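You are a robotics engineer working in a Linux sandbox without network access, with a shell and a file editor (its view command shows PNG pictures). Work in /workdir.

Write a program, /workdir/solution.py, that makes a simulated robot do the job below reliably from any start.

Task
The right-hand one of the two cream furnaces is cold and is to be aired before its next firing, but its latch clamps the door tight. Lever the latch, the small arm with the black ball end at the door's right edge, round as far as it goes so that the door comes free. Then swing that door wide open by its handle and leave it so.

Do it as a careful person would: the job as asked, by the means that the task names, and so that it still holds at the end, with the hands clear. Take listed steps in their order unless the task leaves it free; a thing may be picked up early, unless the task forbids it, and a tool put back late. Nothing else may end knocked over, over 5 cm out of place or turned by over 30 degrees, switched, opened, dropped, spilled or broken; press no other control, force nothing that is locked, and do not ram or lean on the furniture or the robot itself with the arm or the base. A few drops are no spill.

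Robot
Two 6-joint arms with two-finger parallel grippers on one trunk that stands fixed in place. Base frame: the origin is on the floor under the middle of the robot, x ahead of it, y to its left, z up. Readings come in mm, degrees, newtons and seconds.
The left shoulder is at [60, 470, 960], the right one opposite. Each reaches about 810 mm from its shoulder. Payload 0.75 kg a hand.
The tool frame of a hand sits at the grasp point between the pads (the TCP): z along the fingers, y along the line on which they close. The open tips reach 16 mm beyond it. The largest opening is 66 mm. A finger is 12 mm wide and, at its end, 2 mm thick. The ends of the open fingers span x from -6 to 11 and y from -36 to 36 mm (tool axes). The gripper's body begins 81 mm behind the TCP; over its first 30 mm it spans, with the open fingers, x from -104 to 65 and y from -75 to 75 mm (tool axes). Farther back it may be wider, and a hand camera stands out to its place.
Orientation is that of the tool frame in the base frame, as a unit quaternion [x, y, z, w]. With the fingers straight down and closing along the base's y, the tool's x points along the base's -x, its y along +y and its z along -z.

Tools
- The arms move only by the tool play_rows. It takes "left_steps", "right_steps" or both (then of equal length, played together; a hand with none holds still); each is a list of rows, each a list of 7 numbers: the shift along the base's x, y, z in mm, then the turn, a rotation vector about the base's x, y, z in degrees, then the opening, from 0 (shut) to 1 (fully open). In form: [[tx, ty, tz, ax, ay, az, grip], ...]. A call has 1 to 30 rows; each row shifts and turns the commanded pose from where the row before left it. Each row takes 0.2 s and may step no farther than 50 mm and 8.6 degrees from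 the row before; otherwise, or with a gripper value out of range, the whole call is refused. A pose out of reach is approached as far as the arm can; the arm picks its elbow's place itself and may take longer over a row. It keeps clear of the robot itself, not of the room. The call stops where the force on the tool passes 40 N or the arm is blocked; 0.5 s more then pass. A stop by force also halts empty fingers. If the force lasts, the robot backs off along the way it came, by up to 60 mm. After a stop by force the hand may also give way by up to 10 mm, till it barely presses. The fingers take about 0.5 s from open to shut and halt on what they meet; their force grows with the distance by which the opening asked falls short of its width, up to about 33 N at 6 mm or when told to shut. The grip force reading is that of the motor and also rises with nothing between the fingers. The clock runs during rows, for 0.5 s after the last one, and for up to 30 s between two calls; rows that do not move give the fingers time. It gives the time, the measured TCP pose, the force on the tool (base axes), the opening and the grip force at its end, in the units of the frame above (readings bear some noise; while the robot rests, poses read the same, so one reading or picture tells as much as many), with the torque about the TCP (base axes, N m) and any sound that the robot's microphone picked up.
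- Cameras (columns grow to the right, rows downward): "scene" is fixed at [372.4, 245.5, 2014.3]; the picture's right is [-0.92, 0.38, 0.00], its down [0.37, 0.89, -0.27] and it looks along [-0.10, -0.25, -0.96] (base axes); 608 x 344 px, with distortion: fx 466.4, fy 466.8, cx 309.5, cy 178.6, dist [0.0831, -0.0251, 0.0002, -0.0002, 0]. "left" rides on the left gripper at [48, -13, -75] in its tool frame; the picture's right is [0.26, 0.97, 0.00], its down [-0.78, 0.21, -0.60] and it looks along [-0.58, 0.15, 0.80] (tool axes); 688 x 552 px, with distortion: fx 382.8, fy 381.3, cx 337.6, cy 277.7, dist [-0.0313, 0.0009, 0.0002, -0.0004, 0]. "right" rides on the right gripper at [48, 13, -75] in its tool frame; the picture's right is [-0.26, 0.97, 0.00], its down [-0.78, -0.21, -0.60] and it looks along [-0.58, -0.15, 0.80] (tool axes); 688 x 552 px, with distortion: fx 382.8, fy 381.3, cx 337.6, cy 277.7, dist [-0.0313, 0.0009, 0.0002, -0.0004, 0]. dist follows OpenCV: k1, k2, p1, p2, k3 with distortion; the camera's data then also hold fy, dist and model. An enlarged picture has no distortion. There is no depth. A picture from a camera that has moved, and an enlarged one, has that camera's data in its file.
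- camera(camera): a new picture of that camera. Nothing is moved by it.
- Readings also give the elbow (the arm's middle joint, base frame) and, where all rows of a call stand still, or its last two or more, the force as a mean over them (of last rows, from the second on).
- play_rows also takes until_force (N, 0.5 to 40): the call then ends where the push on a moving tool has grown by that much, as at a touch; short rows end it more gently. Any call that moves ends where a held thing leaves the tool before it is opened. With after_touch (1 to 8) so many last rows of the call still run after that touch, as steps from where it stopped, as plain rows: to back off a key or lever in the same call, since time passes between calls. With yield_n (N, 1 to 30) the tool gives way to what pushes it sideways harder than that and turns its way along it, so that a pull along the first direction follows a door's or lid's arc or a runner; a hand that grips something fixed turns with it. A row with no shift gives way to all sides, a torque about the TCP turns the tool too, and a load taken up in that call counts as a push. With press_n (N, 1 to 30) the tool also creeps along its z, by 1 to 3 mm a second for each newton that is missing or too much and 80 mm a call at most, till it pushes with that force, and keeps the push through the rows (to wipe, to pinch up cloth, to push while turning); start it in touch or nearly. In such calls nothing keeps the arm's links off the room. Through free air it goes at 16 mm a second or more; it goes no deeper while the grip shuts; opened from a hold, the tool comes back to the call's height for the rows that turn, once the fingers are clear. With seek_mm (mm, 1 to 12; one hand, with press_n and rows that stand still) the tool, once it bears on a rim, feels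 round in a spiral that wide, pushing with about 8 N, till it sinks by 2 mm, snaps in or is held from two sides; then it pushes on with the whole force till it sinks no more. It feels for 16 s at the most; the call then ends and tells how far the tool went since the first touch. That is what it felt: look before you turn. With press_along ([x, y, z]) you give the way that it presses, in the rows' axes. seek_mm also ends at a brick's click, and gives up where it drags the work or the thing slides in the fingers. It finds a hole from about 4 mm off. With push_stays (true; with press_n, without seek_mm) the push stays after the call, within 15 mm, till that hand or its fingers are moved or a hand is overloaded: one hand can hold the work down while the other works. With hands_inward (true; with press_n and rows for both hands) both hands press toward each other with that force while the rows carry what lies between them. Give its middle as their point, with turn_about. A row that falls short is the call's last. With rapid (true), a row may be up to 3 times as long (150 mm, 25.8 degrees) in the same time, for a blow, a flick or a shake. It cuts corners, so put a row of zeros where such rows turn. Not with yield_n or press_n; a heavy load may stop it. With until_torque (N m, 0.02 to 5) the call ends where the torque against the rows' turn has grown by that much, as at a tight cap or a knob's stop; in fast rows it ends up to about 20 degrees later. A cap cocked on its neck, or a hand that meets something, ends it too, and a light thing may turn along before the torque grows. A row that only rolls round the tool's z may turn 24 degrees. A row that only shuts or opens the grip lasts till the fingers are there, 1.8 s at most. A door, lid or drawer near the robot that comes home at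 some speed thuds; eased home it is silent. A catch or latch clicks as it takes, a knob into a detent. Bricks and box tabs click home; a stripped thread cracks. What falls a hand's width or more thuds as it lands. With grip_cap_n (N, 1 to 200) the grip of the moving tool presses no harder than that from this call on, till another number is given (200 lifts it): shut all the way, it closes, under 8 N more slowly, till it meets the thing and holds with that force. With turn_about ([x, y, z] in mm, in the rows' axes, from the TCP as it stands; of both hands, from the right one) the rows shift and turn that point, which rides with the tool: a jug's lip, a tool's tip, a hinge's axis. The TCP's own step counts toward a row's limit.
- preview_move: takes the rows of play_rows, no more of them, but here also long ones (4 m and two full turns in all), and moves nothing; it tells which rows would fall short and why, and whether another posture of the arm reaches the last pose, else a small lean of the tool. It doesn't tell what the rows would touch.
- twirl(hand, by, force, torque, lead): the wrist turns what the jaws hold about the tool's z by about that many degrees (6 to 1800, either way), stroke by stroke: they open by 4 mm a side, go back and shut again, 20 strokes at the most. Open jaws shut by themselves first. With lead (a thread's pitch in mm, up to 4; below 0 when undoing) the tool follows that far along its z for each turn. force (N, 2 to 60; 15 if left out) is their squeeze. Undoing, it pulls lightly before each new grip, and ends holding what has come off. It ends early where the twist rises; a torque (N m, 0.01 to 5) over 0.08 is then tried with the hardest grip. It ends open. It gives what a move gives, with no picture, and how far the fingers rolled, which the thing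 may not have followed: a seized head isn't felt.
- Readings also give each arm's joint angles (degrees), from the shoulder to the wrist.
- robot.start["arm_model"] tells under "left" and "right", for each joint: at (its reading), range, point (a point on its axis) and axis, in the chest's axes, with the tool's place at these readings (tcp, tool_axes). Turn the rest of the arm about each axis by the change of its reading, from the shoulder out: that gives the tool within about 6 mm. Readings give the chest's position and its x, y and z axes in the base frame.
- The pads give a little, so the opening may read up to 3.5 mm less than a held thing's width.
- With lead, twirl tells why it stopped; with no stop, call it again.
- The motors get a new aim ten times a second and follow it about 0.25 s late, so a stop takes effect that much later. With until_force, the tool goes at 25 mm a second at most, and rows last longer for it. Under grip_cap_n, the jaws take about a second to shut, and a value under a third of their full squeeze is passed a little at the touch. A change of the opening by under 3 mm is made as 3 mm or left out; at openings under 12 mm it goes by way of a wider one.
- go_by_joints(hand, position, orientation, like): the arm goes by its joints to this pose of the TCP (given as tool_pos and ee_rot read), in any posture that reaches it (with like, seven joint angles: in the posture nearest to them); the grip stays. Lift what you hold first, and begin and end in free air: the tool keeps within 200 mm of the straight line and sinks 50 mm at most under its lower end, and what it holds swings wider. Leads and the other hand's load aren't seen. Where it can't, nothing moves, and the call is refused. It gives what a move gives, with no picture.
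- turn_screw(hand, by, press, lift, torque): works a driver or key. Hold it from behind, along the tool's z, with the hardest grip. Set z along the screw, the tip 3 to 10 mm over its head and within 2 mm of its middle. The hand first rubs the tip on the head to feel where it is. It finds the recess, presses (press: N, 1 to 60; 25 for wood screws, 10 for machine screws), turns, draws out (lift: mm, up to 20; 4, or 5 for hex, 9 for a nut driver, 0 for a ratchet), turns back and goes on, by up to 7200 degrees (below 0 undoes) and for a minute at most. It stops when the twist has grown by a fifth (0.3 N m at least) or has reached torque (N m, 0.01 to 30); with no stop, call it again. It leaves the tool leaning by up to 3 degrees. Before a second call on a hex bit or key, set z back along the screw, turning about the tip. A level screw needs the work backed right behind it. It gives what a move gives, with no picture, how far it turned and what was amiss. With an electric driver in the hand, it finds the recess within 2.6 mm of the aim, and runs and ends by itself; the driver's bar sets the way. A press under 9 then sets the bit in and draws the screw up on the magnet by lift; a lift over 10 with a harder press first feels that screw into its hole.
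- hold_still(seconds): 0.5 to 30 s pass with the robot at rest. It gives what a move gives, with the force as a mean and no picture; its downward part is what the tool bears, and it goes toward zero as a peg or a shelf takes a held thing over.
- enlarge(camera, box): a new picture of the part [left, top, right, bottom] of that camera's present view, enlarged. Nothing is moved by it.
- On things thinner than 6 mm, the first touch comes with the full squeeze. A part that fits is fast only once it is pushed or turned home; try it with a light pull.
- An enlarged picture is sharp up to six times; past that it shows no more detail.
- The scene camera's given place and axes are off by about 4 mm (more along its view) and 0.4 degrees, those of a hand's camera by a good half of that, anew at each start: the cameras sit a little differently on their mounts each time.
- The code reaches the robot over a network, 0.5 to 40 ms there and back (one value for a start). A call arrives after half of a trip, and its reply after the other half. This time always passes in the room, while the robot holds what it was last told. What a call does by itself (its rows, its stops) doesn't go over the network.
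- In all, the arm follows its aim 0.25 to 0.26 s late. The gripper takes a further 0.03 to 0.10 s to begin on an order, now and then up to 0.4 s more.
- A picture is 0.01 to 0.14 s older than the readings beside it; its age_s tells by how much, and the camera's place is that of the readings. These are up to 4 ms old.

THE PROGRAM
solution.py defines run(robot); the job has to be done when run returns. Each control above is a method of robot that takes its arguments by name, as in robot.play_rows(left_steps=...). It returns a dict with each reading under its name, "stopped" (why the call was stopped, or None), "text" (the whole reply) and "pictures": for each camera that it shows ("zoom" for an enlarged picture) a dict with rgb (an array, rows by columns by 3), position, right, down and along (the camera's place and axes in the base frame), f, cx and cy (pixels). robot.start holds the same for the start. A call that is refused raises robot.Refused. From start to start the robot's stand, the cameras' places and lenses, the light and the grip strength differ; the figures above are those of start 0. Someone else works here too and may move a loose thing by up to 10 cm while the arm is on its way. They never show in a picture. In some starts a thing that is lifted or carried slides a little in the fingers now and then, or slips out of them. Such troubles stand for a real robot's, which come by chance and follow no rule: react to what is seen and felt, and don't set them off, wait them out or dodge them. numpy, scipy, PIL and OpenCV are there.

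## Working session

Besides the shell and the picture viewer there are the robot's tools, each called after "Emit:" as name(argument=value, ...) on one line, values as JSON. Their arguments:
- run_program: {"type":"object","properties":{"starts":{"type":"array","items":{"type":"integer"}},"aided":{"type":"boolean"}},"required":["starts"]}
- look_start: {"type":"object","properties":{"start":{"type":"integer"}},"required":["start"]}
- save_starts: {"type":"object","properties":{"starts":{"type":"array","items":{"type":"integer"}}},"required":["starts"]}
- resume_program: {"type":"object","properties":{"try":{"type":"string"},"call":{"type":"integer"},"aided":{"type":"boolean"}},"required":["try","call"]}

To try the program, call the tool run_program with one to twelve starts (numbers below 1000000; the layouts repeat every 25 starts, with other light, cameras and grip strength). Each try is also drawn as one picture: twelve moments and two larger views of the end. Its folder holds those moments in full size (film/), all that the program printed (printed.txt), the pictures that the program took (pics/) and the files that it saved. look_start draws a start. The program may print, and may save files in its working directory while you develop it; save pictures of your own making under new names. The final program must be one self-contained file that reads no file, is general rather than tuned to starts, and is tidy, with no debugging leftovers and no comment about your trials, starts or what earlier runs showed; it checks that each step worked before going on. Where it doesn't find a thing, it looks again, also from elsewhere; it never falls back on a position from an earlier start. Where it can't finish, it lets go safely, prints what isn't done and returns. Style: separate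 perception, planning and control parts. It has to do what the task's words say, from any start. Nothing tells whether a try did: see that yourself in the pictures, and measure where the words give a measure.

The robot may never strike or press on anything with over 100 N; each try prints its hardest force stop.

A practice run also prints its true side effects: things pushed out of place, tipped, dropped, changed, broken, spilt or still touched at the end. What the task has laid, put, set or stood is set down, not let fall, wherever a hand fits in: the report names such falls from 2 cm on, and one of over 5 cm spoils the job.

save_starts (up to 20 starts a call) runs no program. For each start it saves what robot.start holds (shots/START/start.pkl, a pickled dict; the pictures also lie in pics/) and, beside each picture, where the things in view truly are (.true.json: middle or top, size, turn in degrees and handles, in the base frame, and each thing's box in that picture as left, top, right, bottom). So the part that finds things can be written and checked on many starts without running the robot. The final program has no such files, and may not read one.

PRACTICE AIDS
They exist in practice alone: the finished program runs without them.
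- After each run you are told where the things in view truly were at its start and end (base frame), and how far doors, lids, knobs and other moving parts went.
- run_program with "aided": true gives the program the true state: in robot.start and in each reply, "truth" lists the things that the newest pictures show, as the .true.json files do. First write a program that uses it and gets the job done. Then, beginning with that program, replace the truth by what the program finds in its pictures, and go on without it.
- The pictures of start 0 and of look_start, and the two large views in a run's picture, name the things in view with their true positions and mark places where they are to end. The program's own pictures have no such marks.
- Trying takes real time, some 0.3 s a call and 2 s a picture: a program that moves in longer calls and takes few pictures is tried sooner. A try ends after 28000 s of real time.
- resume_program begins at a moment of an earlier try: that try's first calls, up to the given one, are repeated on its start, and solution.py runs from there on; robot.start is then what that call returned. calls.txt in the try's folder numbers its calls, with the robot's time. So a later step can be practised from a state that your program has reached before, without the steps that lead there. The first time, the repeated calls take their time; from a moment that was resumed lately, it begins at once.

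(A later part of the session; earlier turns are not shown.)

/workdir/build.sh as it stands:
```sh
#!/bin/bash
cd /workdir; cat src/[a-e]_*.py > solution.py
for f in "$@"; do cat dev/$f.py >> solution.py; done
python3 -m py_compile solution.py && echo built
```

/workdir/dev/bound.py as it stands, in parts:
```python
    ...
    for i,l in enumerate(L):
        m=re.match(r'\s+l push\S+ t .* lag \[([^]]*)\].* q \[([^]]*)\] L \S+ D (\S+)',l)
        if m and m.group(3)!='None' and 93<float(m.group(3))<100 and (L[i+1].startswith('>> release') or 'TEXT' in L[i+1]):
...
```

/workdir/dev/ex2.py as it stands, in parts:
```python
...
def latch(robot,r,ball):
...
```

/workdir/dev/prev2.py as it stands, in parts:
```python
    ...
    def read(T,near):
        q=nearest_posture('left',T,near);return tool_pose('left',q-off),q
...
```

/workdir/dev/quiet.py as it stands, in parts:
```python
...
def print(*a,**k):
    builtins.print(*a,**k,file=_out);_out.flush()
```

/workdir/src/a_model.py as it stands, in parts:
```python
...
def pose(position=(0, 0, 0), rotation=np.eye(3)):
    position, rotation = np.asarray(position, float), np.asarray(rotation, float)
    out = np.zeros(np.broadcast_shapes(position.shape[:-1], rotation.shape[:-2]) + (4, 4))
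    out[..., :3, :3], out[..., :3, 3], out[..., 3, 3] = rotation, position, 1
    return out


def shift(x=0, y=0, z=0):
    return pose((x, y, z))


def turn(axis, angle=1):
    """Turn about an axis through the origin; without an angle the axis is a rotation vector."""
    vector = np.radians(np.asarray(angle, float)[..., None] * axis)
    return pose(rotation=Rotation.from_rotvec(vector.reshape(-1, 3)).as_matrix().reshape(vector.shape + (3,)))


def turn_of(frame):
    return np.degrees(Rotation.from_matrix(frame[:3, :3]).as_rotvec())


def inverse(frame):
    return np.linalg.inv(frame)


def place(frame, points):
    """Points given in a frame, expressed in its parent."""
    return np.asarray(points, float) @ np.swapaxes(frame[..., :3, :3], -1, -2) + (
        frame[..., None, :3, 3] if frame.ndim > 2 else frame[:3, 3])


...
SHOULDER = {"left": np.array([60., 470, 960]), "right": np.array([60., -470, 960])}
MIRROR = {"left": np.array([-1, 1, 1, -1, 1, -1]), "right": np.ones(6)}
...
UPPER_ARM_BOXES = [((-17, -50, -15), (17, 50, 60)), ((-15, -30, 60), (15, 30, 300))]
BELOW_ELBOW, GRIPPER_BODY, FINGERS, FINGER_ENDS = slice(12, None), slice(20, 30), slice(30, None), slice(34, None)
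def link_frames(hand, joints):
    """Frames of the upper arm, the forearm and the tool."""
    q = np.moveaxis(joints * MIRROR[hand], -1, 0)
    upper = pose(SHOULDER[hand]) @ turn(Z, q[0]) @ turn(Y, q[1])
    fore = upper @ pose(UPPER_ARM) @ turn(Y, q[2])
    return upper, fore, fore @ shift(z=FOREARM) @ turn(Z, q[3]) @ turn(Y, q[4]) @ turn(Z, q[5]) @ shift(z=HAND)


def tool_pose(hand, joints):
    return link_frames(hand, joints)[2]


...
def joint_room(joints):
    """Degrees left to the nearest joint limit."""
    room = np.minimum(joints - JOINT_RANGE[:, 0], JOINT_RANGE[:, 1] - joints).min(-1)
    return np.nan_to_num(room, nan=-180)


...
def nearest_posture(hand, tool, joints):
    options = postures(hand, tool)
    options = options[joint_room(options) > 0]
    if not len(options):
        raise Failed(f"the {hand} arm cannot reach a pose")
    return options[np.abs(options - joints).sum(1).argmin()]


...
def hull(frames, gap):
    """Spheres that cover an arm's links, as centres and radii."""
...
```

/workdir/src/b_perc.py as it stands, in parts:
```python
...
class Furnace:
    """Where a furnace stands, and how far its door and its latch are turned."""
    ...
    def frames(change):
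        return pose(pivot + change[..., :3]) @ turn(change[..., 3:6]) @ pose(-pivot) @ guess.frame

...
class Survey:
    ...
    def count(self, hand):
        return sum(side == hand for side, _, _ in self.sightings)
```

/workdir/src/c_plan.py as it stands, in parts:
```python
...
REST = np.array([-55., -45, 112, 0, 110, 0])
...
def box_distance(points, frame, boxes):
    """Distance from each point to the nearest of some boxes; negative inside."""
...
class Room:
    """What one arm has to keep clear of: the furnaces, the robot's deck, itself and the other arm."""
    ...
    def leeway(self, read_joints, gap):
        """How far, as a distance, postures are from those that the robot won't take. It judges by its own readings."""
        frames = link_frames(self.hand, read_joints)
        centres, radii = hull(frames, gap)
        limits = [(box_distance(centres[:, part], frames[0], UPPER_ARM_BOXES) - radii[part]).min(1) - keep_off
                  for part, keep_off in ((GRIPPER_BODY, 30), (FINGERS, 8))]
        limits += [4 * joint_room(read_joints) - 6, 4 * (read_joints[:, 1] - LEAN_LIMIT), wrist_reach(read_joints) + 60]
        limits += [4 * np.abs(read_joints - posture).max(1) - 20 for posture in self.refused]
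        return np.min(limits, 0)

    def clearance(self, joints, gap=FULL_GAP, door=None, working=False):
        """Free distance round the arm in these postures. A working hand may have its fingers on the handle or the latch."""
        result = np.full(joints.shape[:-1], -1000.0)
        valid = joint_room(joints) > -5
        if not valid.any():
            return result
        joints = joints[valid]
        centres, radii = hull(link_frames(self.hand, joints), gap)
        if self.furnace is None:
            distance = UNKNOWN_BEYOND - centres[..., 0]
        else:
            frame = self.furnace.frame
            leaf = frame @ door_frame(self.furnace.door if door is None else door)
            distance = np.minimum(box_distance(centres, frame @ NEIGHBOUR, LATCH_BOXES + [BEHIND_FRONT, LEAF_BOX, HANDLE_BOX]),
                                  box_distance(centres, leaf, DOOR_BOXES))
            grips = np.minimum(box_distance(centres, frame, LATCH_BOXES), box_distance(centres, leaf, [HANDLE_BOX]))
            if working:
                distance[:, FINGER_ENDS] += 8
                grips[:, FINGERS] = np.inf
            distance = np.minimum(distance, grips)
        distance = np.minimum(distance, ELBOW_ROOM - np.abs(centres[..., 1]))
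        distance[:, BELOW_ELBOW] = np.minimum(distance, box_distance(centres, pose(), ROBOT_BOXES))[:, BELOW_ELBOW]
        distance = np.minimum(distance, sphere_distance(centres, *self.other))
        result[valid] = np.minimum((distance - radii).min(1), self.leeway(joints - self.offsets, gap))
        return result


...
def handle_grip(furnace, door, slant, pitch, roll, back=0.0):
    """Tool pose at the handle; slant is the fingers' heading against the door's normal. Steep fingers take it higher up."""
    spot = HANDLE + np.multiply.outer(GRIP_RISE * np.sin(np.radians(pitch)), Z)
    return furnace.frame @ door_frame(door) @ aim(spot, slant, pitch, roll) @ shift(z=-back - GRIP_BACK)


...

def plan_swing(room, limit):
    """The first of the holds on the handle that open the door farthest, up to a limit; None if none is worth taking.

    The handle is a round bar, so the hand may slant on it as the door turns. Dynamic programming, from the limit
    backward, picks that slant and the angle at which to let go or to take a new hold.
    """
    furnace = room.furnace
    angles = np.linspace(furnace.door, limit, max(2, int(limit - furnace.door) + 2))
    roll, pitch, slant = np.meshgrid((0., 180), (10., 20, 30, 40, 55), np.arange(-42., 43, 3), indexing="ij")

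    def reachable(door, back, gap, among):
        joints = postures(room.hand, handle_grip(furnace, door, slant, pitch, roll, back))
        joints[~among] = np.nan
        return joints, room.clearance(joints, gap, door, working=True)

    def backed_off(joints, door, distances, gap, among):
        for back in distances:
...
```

Emit:
resume_program(try="runs/040_start92", call=167, aided=true)

```text
start 92: the program ran to its end; ended at 212 s after 22 calls; force stops 0; side effects: furnace2 door is still touched; picture: runs/042_start92/film.png
truly, at the start (base frame, mm): right furnace latch middle [352.0, -81.0, 1066.0], turned to -0.0 degrees (shut 0.0, open 120.0); right furnace door middle [396.0, 108.0, 1073.0], turned to 0.0 degrees (shut 0.0, open 110.0); right furnace controller stop key middle [481.0, 175.0, 1342.0], slid to -0.0 (shut 0.0, open 3.0); right furnace controller start key middle [481.0, 208.0, 1342.0], slid to -0.0 (shut 0.0, open 3.0); right furnace controller heat dial middle [474.0, 65.0, 1366.0], turned to 0.0 degrees (shut 0.0, open 120.0); right furnace controller power switch middle [483.0, -35.0, 1367.0], turned to 24.0 degrees (shut 0.0, open 24.0); left furnace latch middle [352.0, 453.0, 1066.0], turned to -0.0 degrees (shut 0.0, open 120.0); right furnace controller middle [644.0, 100.0, 1360.0], turned -90.0 degrees
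truly, at the end (base frame, mm): right furnace latch middle [352.0, -114.0, 1085.0], turned to 120.0 degrees (shut 0.0, open 120.0); right furnace door middle [210.0, 314.0, 1073.0], turned to 95.7 degrees (shut 0.0, open 110.0); left furnace latch middle [352.0, 453.0, 1066.0], turned to -0.0 degrees (shut 0.0, open 120.0); left furnace door middle [396.0, 642.0, 1073.0], turned to 0.0 degrees (shut 0.0, open 110.0)
truly, parts that move: right furnace latch turns from 0 (shut) to 120 (open) degrees: -0 at the start, -0 to 120 on the way, 120 at the end; right furnace door turns from 0 (shut) to 110 (open) degrees: 0 at the start, 0 to 95.7 on the way, 95.7 at the end; right furnace controller stop key slides from 0 (shut) to 3 (open) mm: -0 at the start, -0 to -0 on the way, -0 at the end; right furnace controller start key slides from 0 (shut) to 3 (open) mm: -0 at the start, -0 to -0 on the way, -0 at the end; right furnace controller heat dial turns from 0 (shut) to 120 (open) degrees: 0 at the start, 0 to 0 on the way, 0 at the end; right furnace controller power switch turns from 0 (shut) to 24 (open) degrees: 24 at the start, 24 to 24 on the way, 24 at the end; left furnace latch turns from 0 (shut) to 120 (open) degrees: -0 at the start, -0 to -0 on the way, -0 at the end; left furnace door turns from 0 (shut) to 110 (open) degrees: 0 at the start, 0 to 0 on the way, 0 at the end
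88 -24 lag [-2.8 -0.2  1.7] [-0.8  1.8 -2.5] F [10.4, -8.5, 5.7] dq [-5.   1.4 -0.1  2.5  3.  -6.6] [88.0] []  
91 -30 lag [-0.4  1.3  1.4] [-0.1  1.7 -3.6] F [-0.5, -2.2, -0.1] dq [-0.5  2.7 -0.6 -0.2  1.4 -3.9] [90.7] []  
93 -30 lag [0.3 2.9 1.4] [ 0.1  1.4 -3.2] F [-1.1, -5.9, -0.4] dq [ 0.1  2.4 -0.5 -0.8  1.  -3.2] [92.6] []  
94 -30 lag [0.6 2.9 1.2] [ 0.2  1.7 -3.3] F [-2.7, -4.8, -0.9] dq [ 0.7  2.6 -0.5 -0.9  0.6 -2.7] [93.6] []  
95 -30 lag [0.7 4.9 1.6] [-0.   2.  -3.8] F [-1.6, -5.1, 0.5] dq [-0.4  3.1 -0.6 -1.4  1.1 -4.3] [94.3] []  
95 -30 lag [0.7 4.9 1.6] [-0.   2.  -3.8] F [-2.2, -5.7, 0.8] dq [-0.4  3.1 -0.6 -1.4  1.1 -4.3] [94.3] []  
96 -30 lag [ 1.2 10.4  2.4] [-0.1  2.5 -4.8] F [-3.5, -5.5, -0.1] dq [-3.5  4.  -0.9 -3.   2.5 -8.6] [94.3] []  
96 -36 lag [0.4 9.4 2.3] [-0.6  2.2 -5.6] F [0.9, 2.0, -3.7] dq [-2.8  3.5 -0.8 -2.5  2.5 -8.6] [94.5] []  
96 -40 lag [0.1 9.4 2.4] [-0.3  1.9 -5.6] F [-0.4, 2.8, 1.6] dq [-2.3  2.9 -0.8 -2.5  2.5 -7.9] [94.5] []  
97 -40 lag [ 0.6 11.4  2.7] [-0.2  2.5 -5.5] F [0.5, -4.4, 0.3] dq [-2.9  3.4 -0.9 -3.1  2.7 -8.5] [95.1] []  
98 -40 lag [ 1.1 13.8  2.7] [-0.1  2.4 -5.7] F [-0.1, -6.1, 2.3] dq [-3.7  3.6 -1.  -3.9  2.8 -9.7] [95.7] []
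```

```bash
cd /workdir && sed -n '28,40p' runs/040_start92/calls.txt | tr '\n' ';'; grep -n -A2 "<< furnace_is_there" runs/040_start92/out.txt | cut -c1-120; grep -B1 "<< furnace_is_there" runs/040_start92/out.txt | head -1 | cut -c1-150; cat > dev/prev4.py <<'EOF'


def run(robot):
    np.set_printoptions(precision=1,suppress=True,linewidth=250)
    rd=lambda R: pose(R['left_tool_pos'],Rotation.from_quat(R['left_ee_rot']).as_matrix())
    F=Furnace(pose((399.7,290.9,1062.3))@turn(Z,-.5),95,120);off=np.array([-1.4,-.6,.4,7.1,-1.4,2.2])
    q0=np.array([64,-63,148,15,71,137.])
    def goq(q):
        T=tool_pose('left',q)
        return robot.go_by_joints(hand='left',position=T[:3,3].tolist(),orientation=Rotation.from_matrix(T[:3,:3]).as_quat().tolist(),like=np.insert(q,2,0).tolist()),T
    for q in np.linspace(np.delete(robot.start['left_joint angles'],2),[60,-60,130,15,80,130],5)[1:]: goq(q)
    robot.play_rows(left_steps=[[0]*6+[8/66]]*4)
    for dx,dz,pitch,send in ((-2,-3,55,-30),(-2,-3,55,-40),(0,0,55,-40),(0,4,55,-40),(4,0,55,-40),(0,0,58,-36)):
        near=nearest_posture('left',handle_grip(F,84,-18,pitch,180),q0);R,last=goq(near-off);out=[]
        for a,s in ((88,-24),(91,-30),(93,max(-35,send)),(95,send),(96,send),(97,send),(98,send)):
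            near=nearest_posture('left',shift(x=dx,z=dz)@handle_grip(F,a,s,pitch,180),near);T=tool_pose('left',near-off)
            row=[*((T[:3,3]-last[:3,3])/3).tolist(),*(turn_of(T@inverse(last))/3).tolist(),8/66]
            R=robot.play_rows(left_steps=[row]*3);last=T
            bad='short' in R['text'] or R['stopped']
            out.append('%d: %.1f/%.1f%s'%(a,(T[:3,3]-rd(R)[:3,3])[1],turn_of(T@inverse(rd(R)))[2],' SHORT' if bad else ''))
            if bad: break
        print(dx,dz,pitch,send,*out,'dq',near-off-np.delete(R['left_joint angles'],2),'F',R['left_contact_force'],R['left_ft_torque'],sep='  ')
        robot.play_rows(left_steps=[[0,-10,3,0,0,0,8/66]]*3)
EOF
./build.sh prev4
```

```text
28 37.8 s go_by_joints;29 39.4 s go_by_joints;30 40.9 s go_by_joints;31 42.5 s go_by_joints;32 42.5 s camera;33 44.5 s go_by_joints;34 45.8 s go_by_joints;35 47.2 s go_by_joints;36 48.6 s go_by_joints;37 50.0 s go_by_joints;38 51.7 s go_by_joints;39 53.4 s go_by_joints;40 55.0 s go_by_joints;40:<< furnace_is_there [ 400.2  291.5 1061.9] [ 0.   0.  -0.2] -0.0007516927157169115 0.0006858946328127701 {'left': arr
41->> free_latch
42->> take_ball
  l  t 50.0 p [ 129.   567.6 1130.8] lag [-2.3 -2.2  1.2] F [5.6, 4.5, 6.9] gap 65.9 q [-53. -44. 112.  -7. 111.  -2.] L -0.0 D 0.0 
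built
```

Emit:
resume_program(try="runs/040_start92", call=37, aided=true)

```text
start 92: the program ran to its end; ended at 121 s after 59 calls; force stops 0; side effects: furnace2 latch was not taken as far as it goes; furnace2 door was not taken as far as it goes; picture: runs/043_start92/film.png
truly, at the start (base frame, mm): right furnace latch middle [352.0, -81.0, 1066.0], turned to -0.0 degrees (shut 0.0, open 120.0); right furnace door middle [396.0, 108.0, 1073.0], turned to 0.0 degrees (shut 0.0, open 110.0); right furnace controller stop key middle [481.0, 175.0, 1342.0], slid to -0.0 (shut 0.0, open 3.0); right furnace controller start key middle [481.0, 208.0, 1342.0], slid to -0.0 (shut 0.0, open 3.0); right furnace controller heat dial middle [474.0, 65.0, 1366.0], turned to 0.0 degrees (shut 0.0, open 120.0); right furnace controller power switch middle [483.0, -35.0, 1367.0], turned to 24.0 degrees (shut 0.0, open 24.0); left furnace latch middle [352.0, 453.0, 1066.0], turned to -0.0 degrees (shut 0.0, open 120.0); right furnace controller middle [644.0, 100.0, 1360.0], turned -90.0 degrees
truly, at the end (base frame, mm): right furnace latch middle [352.0, -81.0, 1066.0], turned to -0.0 degrees (shut 0.0, open 120.0); right furnace door middle [396.0, 108.0, 1073.0], turned to 0.0 degrees (shut 0.0, open 110.0); left furnace latch middle [352.0, 453.0, 1066.0], turned to -0.0 degrees (shut 0.0, open 120.0); left furnace door middle [396.0, 642.0, 1073.0], turned to 0.0 degrees (shut 0.0, open 110.0)
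truly, parts that move: right furnace latch turns from 0 (shut) to 120 (open) degrees: -0 at the start, -0 to -0 on the way, -0 at the end; right furnace door turns from 0 (shut) to 110 (open) degrees: 0 at the start, 0 to 0 on the way, 0 at the end; right furnace controller stop key slides from 0 (shut) to 3 (open) mm: -0 at the start, -0 to -0 on the way, -0 at the end; right furnace controller start key slides from 0 (shut) to 3 (open) mm: -0 at the start, -0 to -0 on the way, -0 at the end; right furnace controller heat dial turns from 0 (shut) to 120 (open) degrees: 0 at the start, 0 to 0 on the way, 0 at the end; right furnace controller power switch turns from 0 (shut) to 24 (open) degrees: 24 at the start, 24 to 24 on the way, 24 at the end; left furnace latch turns from 0 (shut) to 120 (open) degrees: -0 at the start, -0 to -0 on the way, -0 at the end; left furnace controller power switch turns from 0 (shut) to 24 (open) degrees: 24 at the start, 24 to 24 on the way, 24 at the end
-2  -3  55  -30  88: -0.8/0.2  91: -0.0/-0.1  93: -0.1/-0.2  95: 2.4/-0.4  96: 7.9/-1.5  97: 13.4/-2.5  98: 18.8/-3.5  dq  [-10.2   4.1  -1.6  -5.3   4.4 -14. ]  F  [-8.8, -1.7, -6.5]  [-0.03, -0.36, 0.17]
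-2  -3  55  -40  88: 0.0/-0.2  91: -0.2/-0.3  93: -0.1/-0.3  95: -0.3/-0.2  96: 0.3/-0.4  97: 4.7/-1.3  98: 10.2/-2.3  dq  [-4.7  2.2 -1.2 -2.8  2.1 -7.1]  F  [-9.4, -3.2, -7.2]  [-0.14, -0.37, 0.19]
0  0  55  -40  88: -0.8/-0.0  91: -0.9/-0.0  93: -0.9/-0.4  95: 0.3/-0.4  96: -0.3/-0.1  97: 3.6/-1.1  98: 9.1/-2.1  dq  [-3.9  2.  -1.3 -2.5  1.9 -6.2]  F  [-8.2, -2.4, -7.9]  [-0.13, -0.33, 0.15]
0  4  55  -40  88: -1.9/-0.4  91: -0.6/0.0  93: -0.3/-0.4  95: 0.1/-0.5  96: -0.5/-0.2  97: 2.3/-0.6  98: 7.9/-1.6  dq  [-3.7  1.9 -1.1 -2.2  1.7 -5.4]  F  [-8.8, -1.4, -6.5]  [-0.1, -0.37, 0.17]
4  0  55  -40  88: -0.3/-0.0  91: -0.1/-0.2  93: -0.2/-0.4  95: 0.1/-0.4  96: 0.0/-0.5  97: 0.8/-0.7  98: 6.4/-1.7  dq  [-2.8  1.7 -1.2 -1.7  1.3 -4.5]  F  [-11.0, -3.1, -6.6]  [-0.08, -0.36, 0.11]
0  0  58  -36  88: -0.5/-0.2  91: -0.1/-0.3  93: -0.7/-0.1  95: -0.8/-0.1  96: 0.2/-0.1  97: 0.6/-0.2  98: 6.1/-1.2  dq  [-2.9  1.4 -0.9 -1.6  1.3 -4.2]  F  [-8.7, -1.2, -6.6]  [-0.07, -0.16, 0.09]
```

```bash
cd /workdir && cat > dev/prev5.py <<'EOF'


def run(robot):
    import pickle
    rd=lambda R: pose(R['left_tool_pos'],Rotation.from_quat(R['left_ee_rot']).as_matrix())
    rq=lambda R: np.delete(R['left_joint angles'],2)
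    F=Furnace(pose((397,294,1065)),95,120);rng=np.random.default_rng(1);data=[]
    def goq(q):
        T=tool_pose('left',q)
        return robot.go_by_joints(hand='left',position=T[:3,3].tolist(),orientation=Rotation.from_matrix(T[:3,:3]).as_quat().tolist(),like=np.insert(q,2,0).tolist()),T
    R=robot.start
    for q in np.linspace(rq(R),[60,-60,130,15,80,130],5)[1:]: R,_=goq(q)
    robot.play_rows(left_steps=[[0]*6+[8/66]]*4)
    for roll,n,pr in ((180,36,(42,63)),(0,16,(32,50))):
        if roll==0:
            q=rq(R);R,_=goq(np.r_[30,-50,130,20,100,q[5]])
            for r6 in (20,-40,-100): R,_=goq(np.r_[30,-50,130,20,100,r6])
        for i in range(n):
            pitch,s,d=rng.uniform(*pr),rng.uniform(-45,-22),shift(*rng.uniform(-8,8,3))
            try:
                near=nearest_posture('left',d@handle_grip(F,91,s,pitch,roll),np.array([20,-55,147,30,100,80 if roll else -110]));R,last=goq(near)
            except Exception as e: continue
            for a in (94,96,98,100,102,104):
                T=d@handle_grip(F,a,s,pitch,roll)
                row=[*((T[:3,3]-last[:3,3])/2).tolist(),*(turn_of(T@inverse(last))/2).tolist(),8/66]
                R=robot.play_rows(left_steps=[row]*2);last=T;lag=(T[:3,3]-rd(R)[:3,3])[1];bad='short' in R['text'] or bool(R['stopped'])
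                data.append((roll,pitch,s,a,rq(R),lag,bad,rd(R),R['text'][:200] if bad else ''))
                if lag>4 or bad: break
            R=robot.play_rows(left_steps=[[0,-10,3,0,0,0,8/66]]*3)
    pickle.dump(data,open('bound.pkl','wb'));print(len(data))
EOF
./build.sh prev5
```

```text
built
```

Emit:
resume_program(try="runs/040_start92", call=37, aided=true)

```text
start 92: the program ran to its end; ended at 314 s after 270 calls; force stops 0; side effects: furnace2 latch was not taken as far as it goes; furnace2 door was not taken as far as it goes; picture: runs/044_start92/film.png
truly, at the start (base frame, mm): right furnace latch middle [352.0, -81.0, 1066.0], turned to -0.0 degrees (shut 0.0, open 120.0); right furnace door middle [396.0, 108.0, 1073.0], turned to 0.0 degrees (shut 0.0, open 110.0); right furnace controller stop key middle [481.0, 175.0, 1342.0], slid to -0.0 (shut 0.0, open 3.0); right furnace controller start key middle [481.0, 208.0, 1342.0], slid to -0.0 (shut 0.0, open 3.0); right furnace controller heat dial middle [474.0, 65.0, 1366.0], turned to 0.0 degrees (shut 0.0, open 120.0); right furnace controller power switch middle [483.0, -35.0, 1367.0], turned to 24.0 degrees (shut 0.0, open 24.0); left furnace latch middle [352.0, 453.0, 1066.0], turned to -0.0 degrees (shut 0.0, open 120.0); right furnace controller middle [644.0, 100.0, 1360.0], turned -90.0 degrees
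truly, at the end (base frame, mm): right furnace latch middle [352.0, -81.0, 1066.0], turned to -0.0 degrees (shut 0.0, open 120.0); right furnace door middle [396.0, 108.0, 1073.0], turned to 0.0 degrees (shut 0.0, open 110.0); left furnace latch middle [352.0, 453.0, 1066.0], turned to -0.0 degrees (shut 0.0, open 120.0)
truly, parts that move: right furnace latch turns from 0 (shut) to 120 (open) degrees: -0 at the start, -0 to -0 on the way, -0 at the end; right furnace door turns from 0 (shut) to 110 (open) degrees: 0 at the start, 0 to 0 on the way, 0 at the end; right furnace controller stop key slides from 0 (shut) to 3 (open) mm: -0 at the start, -0 to -0 on the way, -0 at the end; right furnace controller start key slides from 0 (shut) to 3 (open) mm: -0 at the start, -0 to -0 on the way, -0 at the end; right furnace controller heat dial turns from 0 (shut) to 120 (open) degrees: 0 at the start, 0 to 0 on the way, 0 at the end; right furnace controller power switch turns from 0 (shut) to 24 (open) degrees: 24 at the start, 24 to 24 on the way, 24 at the end; left furnace latch turns from 0 (shut) to 120 (open) degrees: -0 at the start, -0 to -0 on the way, -0 at the end; left furnace door turns from 0 (shut) to 110 (open) degrees: 0 at the start, 0 to 0 on the way, 0 at the end
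162
```

```bash
cd /workdir && cat > dev/bound2.py <<'EOF'
import glob,pickle,numpy as np
np.set_printoptions(precision=1,suppress=True,linewidth=200)
ns={};exec(''.join(open(f).read() for f in sorted(glob.glob('src/[a-e]_*.py'))),ns);globals().update(ns)
D=pickle.load(open('runs/044_start92/bound.pkl','rb'))
B=[d for d in D if d[5]>4 and (not d[6] or 'body' in d[8])]
print(len(B),sum(d[0]==0 for d in B),sum(d[6] for d in B))
Q=np.array([d[4] for d in B]);roll=np.array([d[0] for d in B]);fr=link_frames('left',Q);c,r=hull(fr,8)
room=Room('left',None,REST,np.zeros(6),[]);lee=room.leeway(Q,6)
for R in (180,0): print(R,'lee',np.sort(lee[roll==R]).round())
for i in range(20,40):
    b=box_distance(c[:,i:i+1],fr[0],UPPER_ARM_BOXES)[:,0]-r[i]
    if min(b[roll==180].std(),b[roll==0].std())<3: print(i,place(inverse(fr[2][0]),c[0,i]),r[i],*['%.1f+-%.1f'%(b[roll==R].mean(),b[roll==R].std()) for R in (180,0)])
rel=inverse(fr[0])@fr[2]
for R in (180,0):
    M=rel[roll==R];best=[]
    for seed in range(60):
        rng=np.random.default_rng(seed);x0=np.r_[rng.uniform((-100,-60,-150),(60,60,0)),rng.uniform((-40,-50,-20),(40,0,200)),60]
        f=lambda x: np.r_[np.linalg.norm(M[:,:3,:3]@x[:3]+M[:,:3,3]-x[3:6],axis=1)-x[6],0.003*(x-x0)]
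        s=least_squares(f,x0,loss='soft_l1');best.append((s.cost,s.x,np.abs(s.fun[:-7]).mean()))
    for b in sorted(best,key=lambda b:b[0])[:60:12]: print(R,'%.1f'%b[0],b[1],'%.2f'%b[2])
EOF
python3 dev/bound2.py
```

```text
0 0 0Traceback (most recent call last):
  File "/workdir/dev/bound2.py", line 7, in <module>
    Q=np.array([d[4] for d in B]);roll=np.array([d[0] for d in B]);fr=link_frames('left',Q);c,r=hull(fr,8)
                                                                      ~~~~~~~~~~~^^^^^^^^^^
  File "<string>", line 82, in link_frames
ValueError: operands could not be broadcast together with shapes (0,) (6,) 
```

```bash
cd /workdir && python3 - <<'EOF'
import pickle,numpy as np
np.set_printoptions(precision=0,suppress=True,linewidth=200)
D=pickle.load(open('runs/044_start92/bound.pkl','rb'))
for d in D[:12]: print(d[0],'%.0f %.0f'%d[1:3],d[3],d[4],'%.1f'%d[5],d[6],d[8][:150].replace('\n',' '))
print(sum(d[5]>4 for d in D),sum(d[6] for d in D))
EOF
```

```text
180 53 -23 94 [-16. -64. 150.  30. 118.  56.] 1.7 False 
180 53 -23 96 [-16. -64. 150.  30. 118.  56.] 12.9 True clock: 60.8 left_tool_pos: [60.8, 378.6, 1007.9] left_ee_rot: [-0.499, 0.808, -0.168, -0.265] left_contact_force: [-7.3, -5.5, -2.1] left_ft_torque: [
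180 51 -26 94 [-10. -61. 151.  32. 113.  56.] 0.9 False 
180 51 -26 96 [-13. -60. 151.  30. 115.  53.] 8.0 True clock: 64.7 left_tool_pos: [65.5, 377.1, 1002.5] left_ee_rot: [-0.47, 0.818, -0.166, -0.288] left_contact_force: [-8.7, -6.2, -6.0] left_ft_torque: [-
180 58 -33 94 [  6. -61. 147.  29. 109.  66.] -0.2 False 
180 58 -33 96 [ -1. -60. 147.  26. 112.  56.] 0.6 False 
180 58 -33 98 [ -7. -58. 146.  23. 114.  48.] 1.3 False 
180 58 -33 100 [ -8. -58. 146.  23. 115.  46.] 10.6 True clock: 70.3 left_tool_pos: [69.5, 400.5, 1009.1] left_ee_rot: [-0.402, 0.873, -0.117, -0.25] left_contact_force: [-9.5, -5.4, -7.9] left_ft_torque: [-
180 52 -42 94 [ 10. -54. 148.  32. 108.  58.] -0.3 False 
180 52 -42 96 [  4. -52. 148.  29. 111.  50.] 0.3 False 
180 52 -42 98 [ -0. -51. 147.  26. 113.  44.] 0.4 False 
180 52 -42 100 [ -4. -49. 146.  23. 114.  37.] 1.3 False 
42 47
```

```bash
cd /workdir && sed -i "s/B=\[d for d in D if d\[5\]>4 and .*/B=[d for d in D if d[5]>4 and joint_room(d[4])>4]/" dev/bound2.py && python3 dev/bound2.py
```

```text
42 10 42
180 lee [ 8.  8.  8. 10. 10. 10. 10. 11. 11. 11. 11. 12. 12. 12. 12. 12. 12. 12. 13. 13. 13. 13. 13. 14. 14. 14. 15. 15. 16. 17. 18. 20.]
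0 lee [14. 14. 15. 15. 15. 15. 18. 18. 19. 19.]
22 [ -58.   -0. -126.] 20.0 114.1+-17.4 119.8+-2.8
26 [ 53. -13. -82.] 12.0 103.3+-2.9 53.6+-7.3
30 [-12. -15. -55.] 18.0 62.1+-8.6 41.2+-2.2
31 [-12.  15. -55.] 18.0 50.2+-10.3 60.6+-1.1
33 [ 12.  15. -55.] 18.0 53.0+-7.1 50.7+-2.4
34 [ -0. -13. -26.] 14.0 45.5+-3.3 24.8+-2.3
35 [  0.  13. -26.] 14.0 31.3+-6.0 45.5+-2.6
180 0.3 [  -0.3   -0.2 -199.7   77.1   -2.7  272.8  268. ] 0.03
180 0.8 [  53.8  -58.1 -162.2  247.3  110.3   31.2  201.3] 0.12
180 0.9 [  53.6  -60.  -162.1  246.2  111.7   32.6  203.5] 0.12
180 1.0 [  54.   -56.5 -162.2  248.1  108.2   30.2  198.6] 0.12
180 2.1 [  82.1  255.  -154.2  195.    35.4   95.5  206.8] 0.24
0 0.1 [ -11.2   -9.9 -187.8  136.8  -11.2  156.9  119.4] 0.06
0 0.2 [ -12.1  -11.6 -187.4  133.    -6.3  164.1  125.4] 0.05
0 0.3 [ -16.   -10.7 -184.8  126.5  -36.4  178.5  141.4] 0.05
0 0.3 [ -18.4  -12.5 -182.3  136.4  -30.1  159.5  115.3] 0.06
0 0.4 [ -11.4   70.4 -166.7  173.6   41.7   56.   128.7] 0.08
```

```bash
cd /workdir && sed -i '/^for i in range(20,40)/,$d' dev/bound2.py && cat >> dev/bound2.py <<'EOF'
rel=inverse(fr[0])@fr[2]
o=np.argsort(lee+100*(roll==0))
for i in o[::4]: print(roll[i],'p%.0f s%.0f'%B[i][1:3],Q[i],'%.0f'%lee[i],'tcp in upper',rel[i,:3,3])
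def dist(x,M,mode):
    P=np.array([[sx*x[0],sy*x[1],x[2]] for sx in (-1,1) for sy in (-1,1)]);W=place(M,P)
    if mode=='box': return box_distance(W,pose(),UPPER_ARM_BOXES).min(1)-x[3]
    if mode=='pt': return np.linalg.norm(W-x[4:7],axis=-1).min(1)-x[3]
    if mode=='seg': return np.hypot(W[...,0]-x[4],W[...,1]-x[5]).min(1)-x[3]
for mode in ('box','pt','seg'):
    best=[]
    for seed in range(40):
        rng=np.random.default_rng(seed);x0=np.r_[rng.uniform((0,0,-100),(30,60,16)),40,rng.uniform((-30,-50,-10),(30,0,80))]
        s=least_squares(lambda x: np.r_[dist(x,rel,mode),0.01*(x-x0)],x0,bounds=([0,0,-130,0,-80,-70,-60],[40,80,20,150,80,30,200]));best.append((np.std(s.fun[:-7]),s.x))
    for b in sorted(best,key=lambda b:b[0])[:20:7]: print(mode,'%.2f'%b[0],b[1])
EOF
python3 dev/bound2.py
```

```text
42 10 42
180 lee [ 8.  8.  8. 10. 10. 10. 10. 11. 11. 11. 11. 12. 12. 12. 12. 12. 12. 12. 13. 13. 13. 13. 13. 14. 14. 14. 15. 15. 16. 17. 18. 20.]
0 lee [14. 14. 15. 15. 15. 15. 18. 18. 19. 19.]
180 p58 s-38 [ -5.9 -51.4 144.5  18.7 112.5  37.9] 8 tcp in upper [ 47.1 -59.2  16.5]
180 p52 s-42 [ -4.2 -48.4 146.1  22.1 113.9  36.8] 10 tcp in upper [ 41.3 -68.7  23.8]
180 p53 s-42 [ -5.  -49.7 144.9  21.6 115.1  37.8] 11 tcp in upper [ 45.8 -66.6  27.2]
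180 p58 s-39 [ -7.8 -53.6 143.2  19.7 116.4  39.1] 12 tcp in upper [ 51.2 -60.3  30. ]
180 p49 s-32 [-16.8 -49.6 146.4  24.2 117.2  38. ] 12 tcp in upper [ 40.1 -72.8  36.5]
180 p48 s-40 [-10.2 -47.5 145.4  23.3 117.3  35.6] 13 tcp in upper [ 43.7 -70.2  35.9]
180 p56 s-27 [-10.2 -61.4 148.   26.2 115.1  53.4] 14 tcp in upper [ 36.  -79.8  31.4]
180 p51 s-26 [-12.9 -59.9 150.7  30.4 114.8  53.4] 16 tcp in upper [ 29.  -91.7  34.9]
0 p40 s-36 [  -7.8  -48.7  152.6   33.5  113.3 -135.4] 14 tcp in upper [  25.5 -101.2   33.4]
0 p43 s-44 [  -4.6  -47.1  149.2   28.2  115.8 -140.8] 15 tcp in upper [ 32.6 -85.   35.8]
0 p47 s-31 [  -9.7  -58.2  151.9   33.7  113.7 -126.5] 19 tcp in upper [  28.8 -101.5   34.5]
box 3.71 [  0.    0.  -18.9  47.   -1.6 -16.1  -6.4]
box 3.71 [  0.    0.  -18.9  47.  -28.1 -47.5  19.6]
box 3.71 [  0.    0.  -18.9  47.  -12.9 -47.3  24.5]
pt 1.42 [  0.   80.  -64.3  78.8  80.  -59.1  25.6]
pt 1.60 [   0.     0.  -102.2   90.3   80.    30.    65.1]
pt 1.60 [   0.     0.  -102.2   90.2   80.    30.    65. ]
seg 1.72 [  0.    0.  -99.9  86.1  80.   30.   72.1]
seg 1.72 [  0.    0.  -99.9  86.1  80.   30.   -3.6]
seg 1.72 [  0.    0.  -99.9  86.1  80.   30.   54.6]
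```

```bash
cd /workdir && sed -i '/^o=np.argsort/,$d' dev/bound2.py && cat >> dev/bound2.py <<'EOF'
base=inverse(pose(SHOULDER['left']))@fr[2];yaw=inverse(turn(Z,Q[:,0]*MIRROR['left'][0]))@base
def segd(A,Bq,C,Dq):
    t=np.linspace(0,1,25)[:,None];P=A[:,None]+t*(Bq-A)[:,None];u=Dq-C;s=np.clip((P-C)@u/(u@u+1e-9),0,1)
    return np.linalg.norm(P-C-s[...,None]*u,axis=-1).min(1)
for name,M in (('upper',rel),('yaw',yaw),('base',base)):
    best=[]
    for seed in range(30):
        rng=np.random.default_rng(seed);x0=np.r_[rng.uniform(-60,10),rng.uniform(-200,-60),rng.uniform((-30,-40,-60),(30,40,60)),rng.uniform((-30,-40,0),(30,40,200)),90]
        f=lambda x: np.r_[segd(place(M,[[0,0,x[0]]])[:,0],place(M,[[0,0,x[1]]])[:,0],x[2:5],x[5:8])-x[8],0.01*(x-x0)]
        s=least_squares(f,x0);best.append((np.std(s.fun[:-9]),s.x))
    for b in sorted(best,key=lambda b:b[0])[:12:5]: print(name,'%.2f'%b[0],b[1])
for z in (0,-20,-40,-60,-80,-100):
    d=np.linalg.norm(place(base,[[0,0,z]])[:,0],axis=1);print(z,*['%.1f+-%.1f'%(d[roll==R].mean(),d[roll==R].std()) for R in (180,0)])
for R in (180,0):
    m=roll==R;A=np.c_[np.ones(m.sum()),np.array([b[1:3] for b in B])[m]-(55 if R else 40,-36),base[m][:,[0,2],3]-(12,52)]
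    k=np.linalg.lstsq(A,base[m][:,1,3]+470,rcond=None);print(R,'y = const,pitch,slant,x,z',k[0].round(2).tolist(),'rms %.1f'%np.sqrt(k[1][0]/m.sum()))
EOF
python3 dev/bound2.py
```

```text
42 10 42
180 lee [ 8.  8.  8. 10. 10. 10. 10. 11. 11. 11. 11. 12. 12. 12. 12. 12. 12. 12. 13. 13. 13. 13. 13. 14. 14. 14. 15. 15. 16. 17. 18. 20.]
0 lee [14. 14. 15. 15. 15. 15. 18. 18. 19. 19.]
upper 0.12 [-195.2  -74.3  -26.4   47.5  -13.8  183.6   60.8   89.8   82.8]
upper 0.13 [-163.3 -196.7  176.4   44.4   79.7    6.7   24.8   12.3   67.4]
upper 0.15 [-159.5 -208.4  175.5   38.4   75.4  -21.8   15.1  168.3   60.9]
yaw 0.58 [   0.9 -171.5  -35.4  187.4   28.6   80.7  214.3  164.9  225.5]
yaw 0.59 [ -37.3 -168.1   75.6  209.7  157.   -38.7  179.5   19.8  223. ]
yaw 0.60 [   5.6 -167.8   76.5  204.7  157.3  -37.8  175.3   27.4  218. ]
base 1.61 [ -71.8 -129.1  -24.9  -36.5   -2.1   15.2   37.2   53.5   98. ]
base 1.61 [ -71.8 -143.2   13.1   40.2   49.4   -6.3    4.8   22.7  103.4]
base 1.61 [ -71.8 -150.5   -2.3   -3.5   30.7   30.8   56.9   76.    91.3]
0 90.9+-10.5 106.8+-6.6
-20 96.1+-6.5 104.9+-4.8
-40 104.7+-3.3 106.7+-3.0
-60 116.0+-3.4 112.1+-1.8
-80 129.4+-5.5 120.5+-2.1
-100 144.3+-7.6 131.5+-3.2
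180 y = const,pitch,slant,x,z [401.43, 1.36, -0.76, 0.84, 0.62] rms 2.5
0 y = const,pitch,slant,x,z [380.74, 1.7, -1.54, 1.1, 0.59] rms 1.4
```

```bash
cd /workdir && sed -i '/^for name,M in/,$d' dev/bound2.py && cat >> dev/bound2.py <<'EOF'
fing=(box_distance(c[:,FINGERS],fr[0],UPPER_ARM_BOXES)-r[FINGERS]).min(1)
res=[]
for z in range(-20,-201,-10):
  for h in range(-60,101,20):
    d=np.linalg.norm(place(base,[[0,0,z]])[:,0]-(0,0,h),axis=1)
    for k1 in np.arange(14,24):
        for k2 in np.arange(d.min()-3,d.min()+12).round():
            e=np.minimum(fing-k1,d-k2);res.append((np.sqrt((e**2).mean()),z,h,k1,k2,e.min(),e.max()))
for x in sorted(res)[:4]+sorted(x for x in res if x[2]==0)[:3]: print(np.array(x))
EOF
python3 dev/bound2.py | tail -7
```

```text
[  1.5 -70.   20.   18.  101.   -3.1   2.7]
[  1.5 -70.   40.   18.   87.   -3.3   3.2]
[  1.6 -80.   40.   18.   90.   -3.1   3.9]
[  1.6 -80.   40.   19.   90.   -4.1   3.4]
[  1.7 -60.    0.   18.  113.   -3.1   2.9]
[  1.7 -70.    0.   18.  117.   -3.8   2.7]
[  1.7 -70.    0.   19.  117.   -4.1   2.6]
```

```bash
cd /workdir && python3 - <<'EOF'
def sub(f,a,b):
    s=open(f).read();assert s.count(a)==1,(f,a,s.count(a));open(f,'w').write(s.replace(a,b))
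sub('src/c_plan.py','''        limits += [4 * joint_room(read_joints) - 6,''','''        limits += [np.linalg.norm((frames[2] @ shift(z=-70))[:, :3, 3] - SHOULDER[self.hand], axis=1) - 107]
        limits += [4 * joint_room(read_joints) - 6,''')
EOF
cat > dev/worth.py <<'EOF'
import glob,re,sys,numpy as np
src=''.join(open(f).read() for f in sorted(glob.glob('src/[a-e]_*.py')))
cases=[]
for d in sorted(glob.glob('runs/039_*')+glob.glob('runs/040_*')):
    l=[l for l in open(d+'/out.txt') if l.startswith('<< pull_door')][0]
    b=[np.array(x.replace(',',' ').split(),float) for x in re.findall(r'\[([^]]*)\]',l)]
    cases.append((d[5:],b[0],b[1][2],b[2]))
for name,s0 in (('new',src),('body+4',src.replace("distance[:, FINGER_ENDS] += 8","distance[:, FINGER_ENDS] += 8; distance[:, GRIPPER_BODY] += 4").replace('30, 40, 55)','30, 40, 57)'))):
    ns={};exec(s0,ns)
    out=[]
    for d,pos,yaw,off in cases:
        F=ns['Furnace'](ns['pose'](pos)@ns['turn'](ns['Z'],yaw),27.6,120);t=d[-2:]+':'
        for _ in range(3):
            s=ns['plan_swing'](ns['Room']('left',F,ns['REST'],off,[]),110)
            if s is None: break
            t+=f' {s.angles[-1]:.1f}/p{s.pitch:.0f}s{s.slants[-1]:.0f}';F.door=s.angles[-1]
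        out.append(t)
    print(name,' | '.join(out),flush=True)
EOF
timeout 570 python3 dev/worth.py
```

```text
new 33: 97.1/p40s-42 | 40: 82.2/p40s33 97.1/p55s-39 | 42: 82.2/p40s33 95.1/p55s-30 | 44: 82.2/p40s33 98.1/p55s-33 | 49: 82.2/p40s33 98.1/p55s-36 | 67: 81.2/p40s27 96.1/p55s-27 | 69: 82.2/p40s33 98.1/p55s-33 | t7: 110.0/p40s6 | 13: 110.0/p10s24 | 42: 84.2/p40s42 96.1/p55s-39 | 44: 82.2/p40s30 98.1/p55s-36 | 58: 98.1/p40s-42 | t9: 110.0/p10s39 | 92: 82.2/p40s33 95.1/p55s-27
body+4 33: 97.1/p40s-42 | 40: 83.2/p40s36 98.1/p57s-39 | 42: 77.2/p40s3 96.1/p57s-39 | 44: 84.2/p40s39 98.1/p57s-33 | 49: 84.2/p40s42 98.1/p57s-30 | 67: 77.2/p40s0 97.1/p57s-39 | 69: 84.2/p40s42 98.1/p57s-30 | t7: 110.0/p40s6 | 13: 110.0/p10s24 | 42: 84.2/p40s42 96.1/p57s-30 | 44: 84.2/p40s39 98.1/p57s-33 | 58: 98.1/p40s-42 | t9: 110.0/p10s39 | 92: 84.2/p40s42 96.1/p57s-36
```

```bash
cd /workdir && python3 - <<'EOF'
s=open('dev/worth.py').read()
i=s.index('for name,s0');j=s.index('\n',i)
s=s[:i]+'''B=lambda t,k,p: t.replace("distance[:, FINGER_ENDS] += 8","distance[:, FINGER_ENDS] += 8; distance[:, GRIPPER_BODY] += %d"%k).replace('30, 40, 55)','30, 40, %d)'%p)
cases=[c for c in cases if c[1][0]<450]
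for name,s0 in (('111',src.replace('- 107]','- 111]')),('111 b3 56',B(src.replace('- 107]','- 111]'),3,56)),('111 b4 57',B(src.replace('- 107]','- 111]'),4,57))):'''+s[j:]
open('dev/worth.py','w').write(s)
EOF
timeout 570 python3 dev/worth.py
```

```text
111 33: 81.2/p40s30 97.1/p55s-33 | 40: 82.2/p40s33 97.1/p55s-39 | 42: 82.2/p40s33 95.1/p55s-36 | 44: 82.2/p40s33 98.1/p55s-33 | 49: 82.2/p40s33 98.1/p55s-36 | 67: 77.2/p40s0 96.1/p55s-36 | 69: 82.2/p40s33 98.1/p55s-33 | 42: 84.2/p40s42 96.1/p55s-39 | 44: 82.2/p40s30 98.1/p55s-36 | 58: 80.2/p40s21 98.1/p55s-30 | 92: 82.2/p40s33 95.1/p55s-36
111 b3 56 33: 81.2/p40s30 97.1/p56s-33 | 40: 83.2/p40s36 98.1/p56s-42 | 42: 77.2/p40s3 96.1/p56s-42 | 44: 83.2/p40s36 98.1/p56s-33 | 49: 82.2/p40s33 98.1/p56s-36 | 67: 77.2/p40s0 97.1/p56s-42 | 69: 83.2/p40s36 98.1/p56s-33 | 42: 77.2/p40s3 96.1/p56s-36 | 44: 82.2/p40s30 98.1/p56s-33 | 58: 80.2/p40s21 98.1/p56s-30 | 92: 77.2/p40s3 96.1/p56s-39
111 b4 57 33: 81.2/p40s30 97.1/p57s-33 | 40: 83.2/p40s36 98.1/p57s-39 | 42: 77.2/p40s3 96.1/p57s-39 | 44: 84.2/p40s39 98.1/p57s-33 | 49: 84.2/p40s42 98.1/p57s-33 | 67: 77.2/p40s0 97.1/p57s-39 | 69: 84.2/p40s42 98.1/p57s-30 | 42: 77.2/p40s3 96.1/p57s-33 | 44: 84.2/p40s39 98.1/p57s-33 | 58: 83.2/p40s36 98.1/p57s-27 | 92: 84.2/p40s42 96.1/p57s-36
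```

```bash
cd /workdir && python3 - <<'EOF'
def sub(f,a,b):
    s=open(f).read();assert s.count(a)==1,(f,a,s.count(a));open(f,'w').write(s.replace(a,b))
sub('src/c_plan.py','- 107]','- 111]')
sub('src/c_plan.py','''                distance[:, FINGER_ENDS] += 8
''','''                distance[:, GRIPPER_BODY] += 3
                distance[:, FINGER_ENDS] += 8
''')
sub('src/c_plan.py','30, 40, 55)','30, 40, 56)')
sub('src/c_plan.py','A working hand may have its fingers on the handle or the latch.','A working hand may come closer, with its fingers on handle or latch.')
EOF
./build.sh hooks
```

```text
built
```

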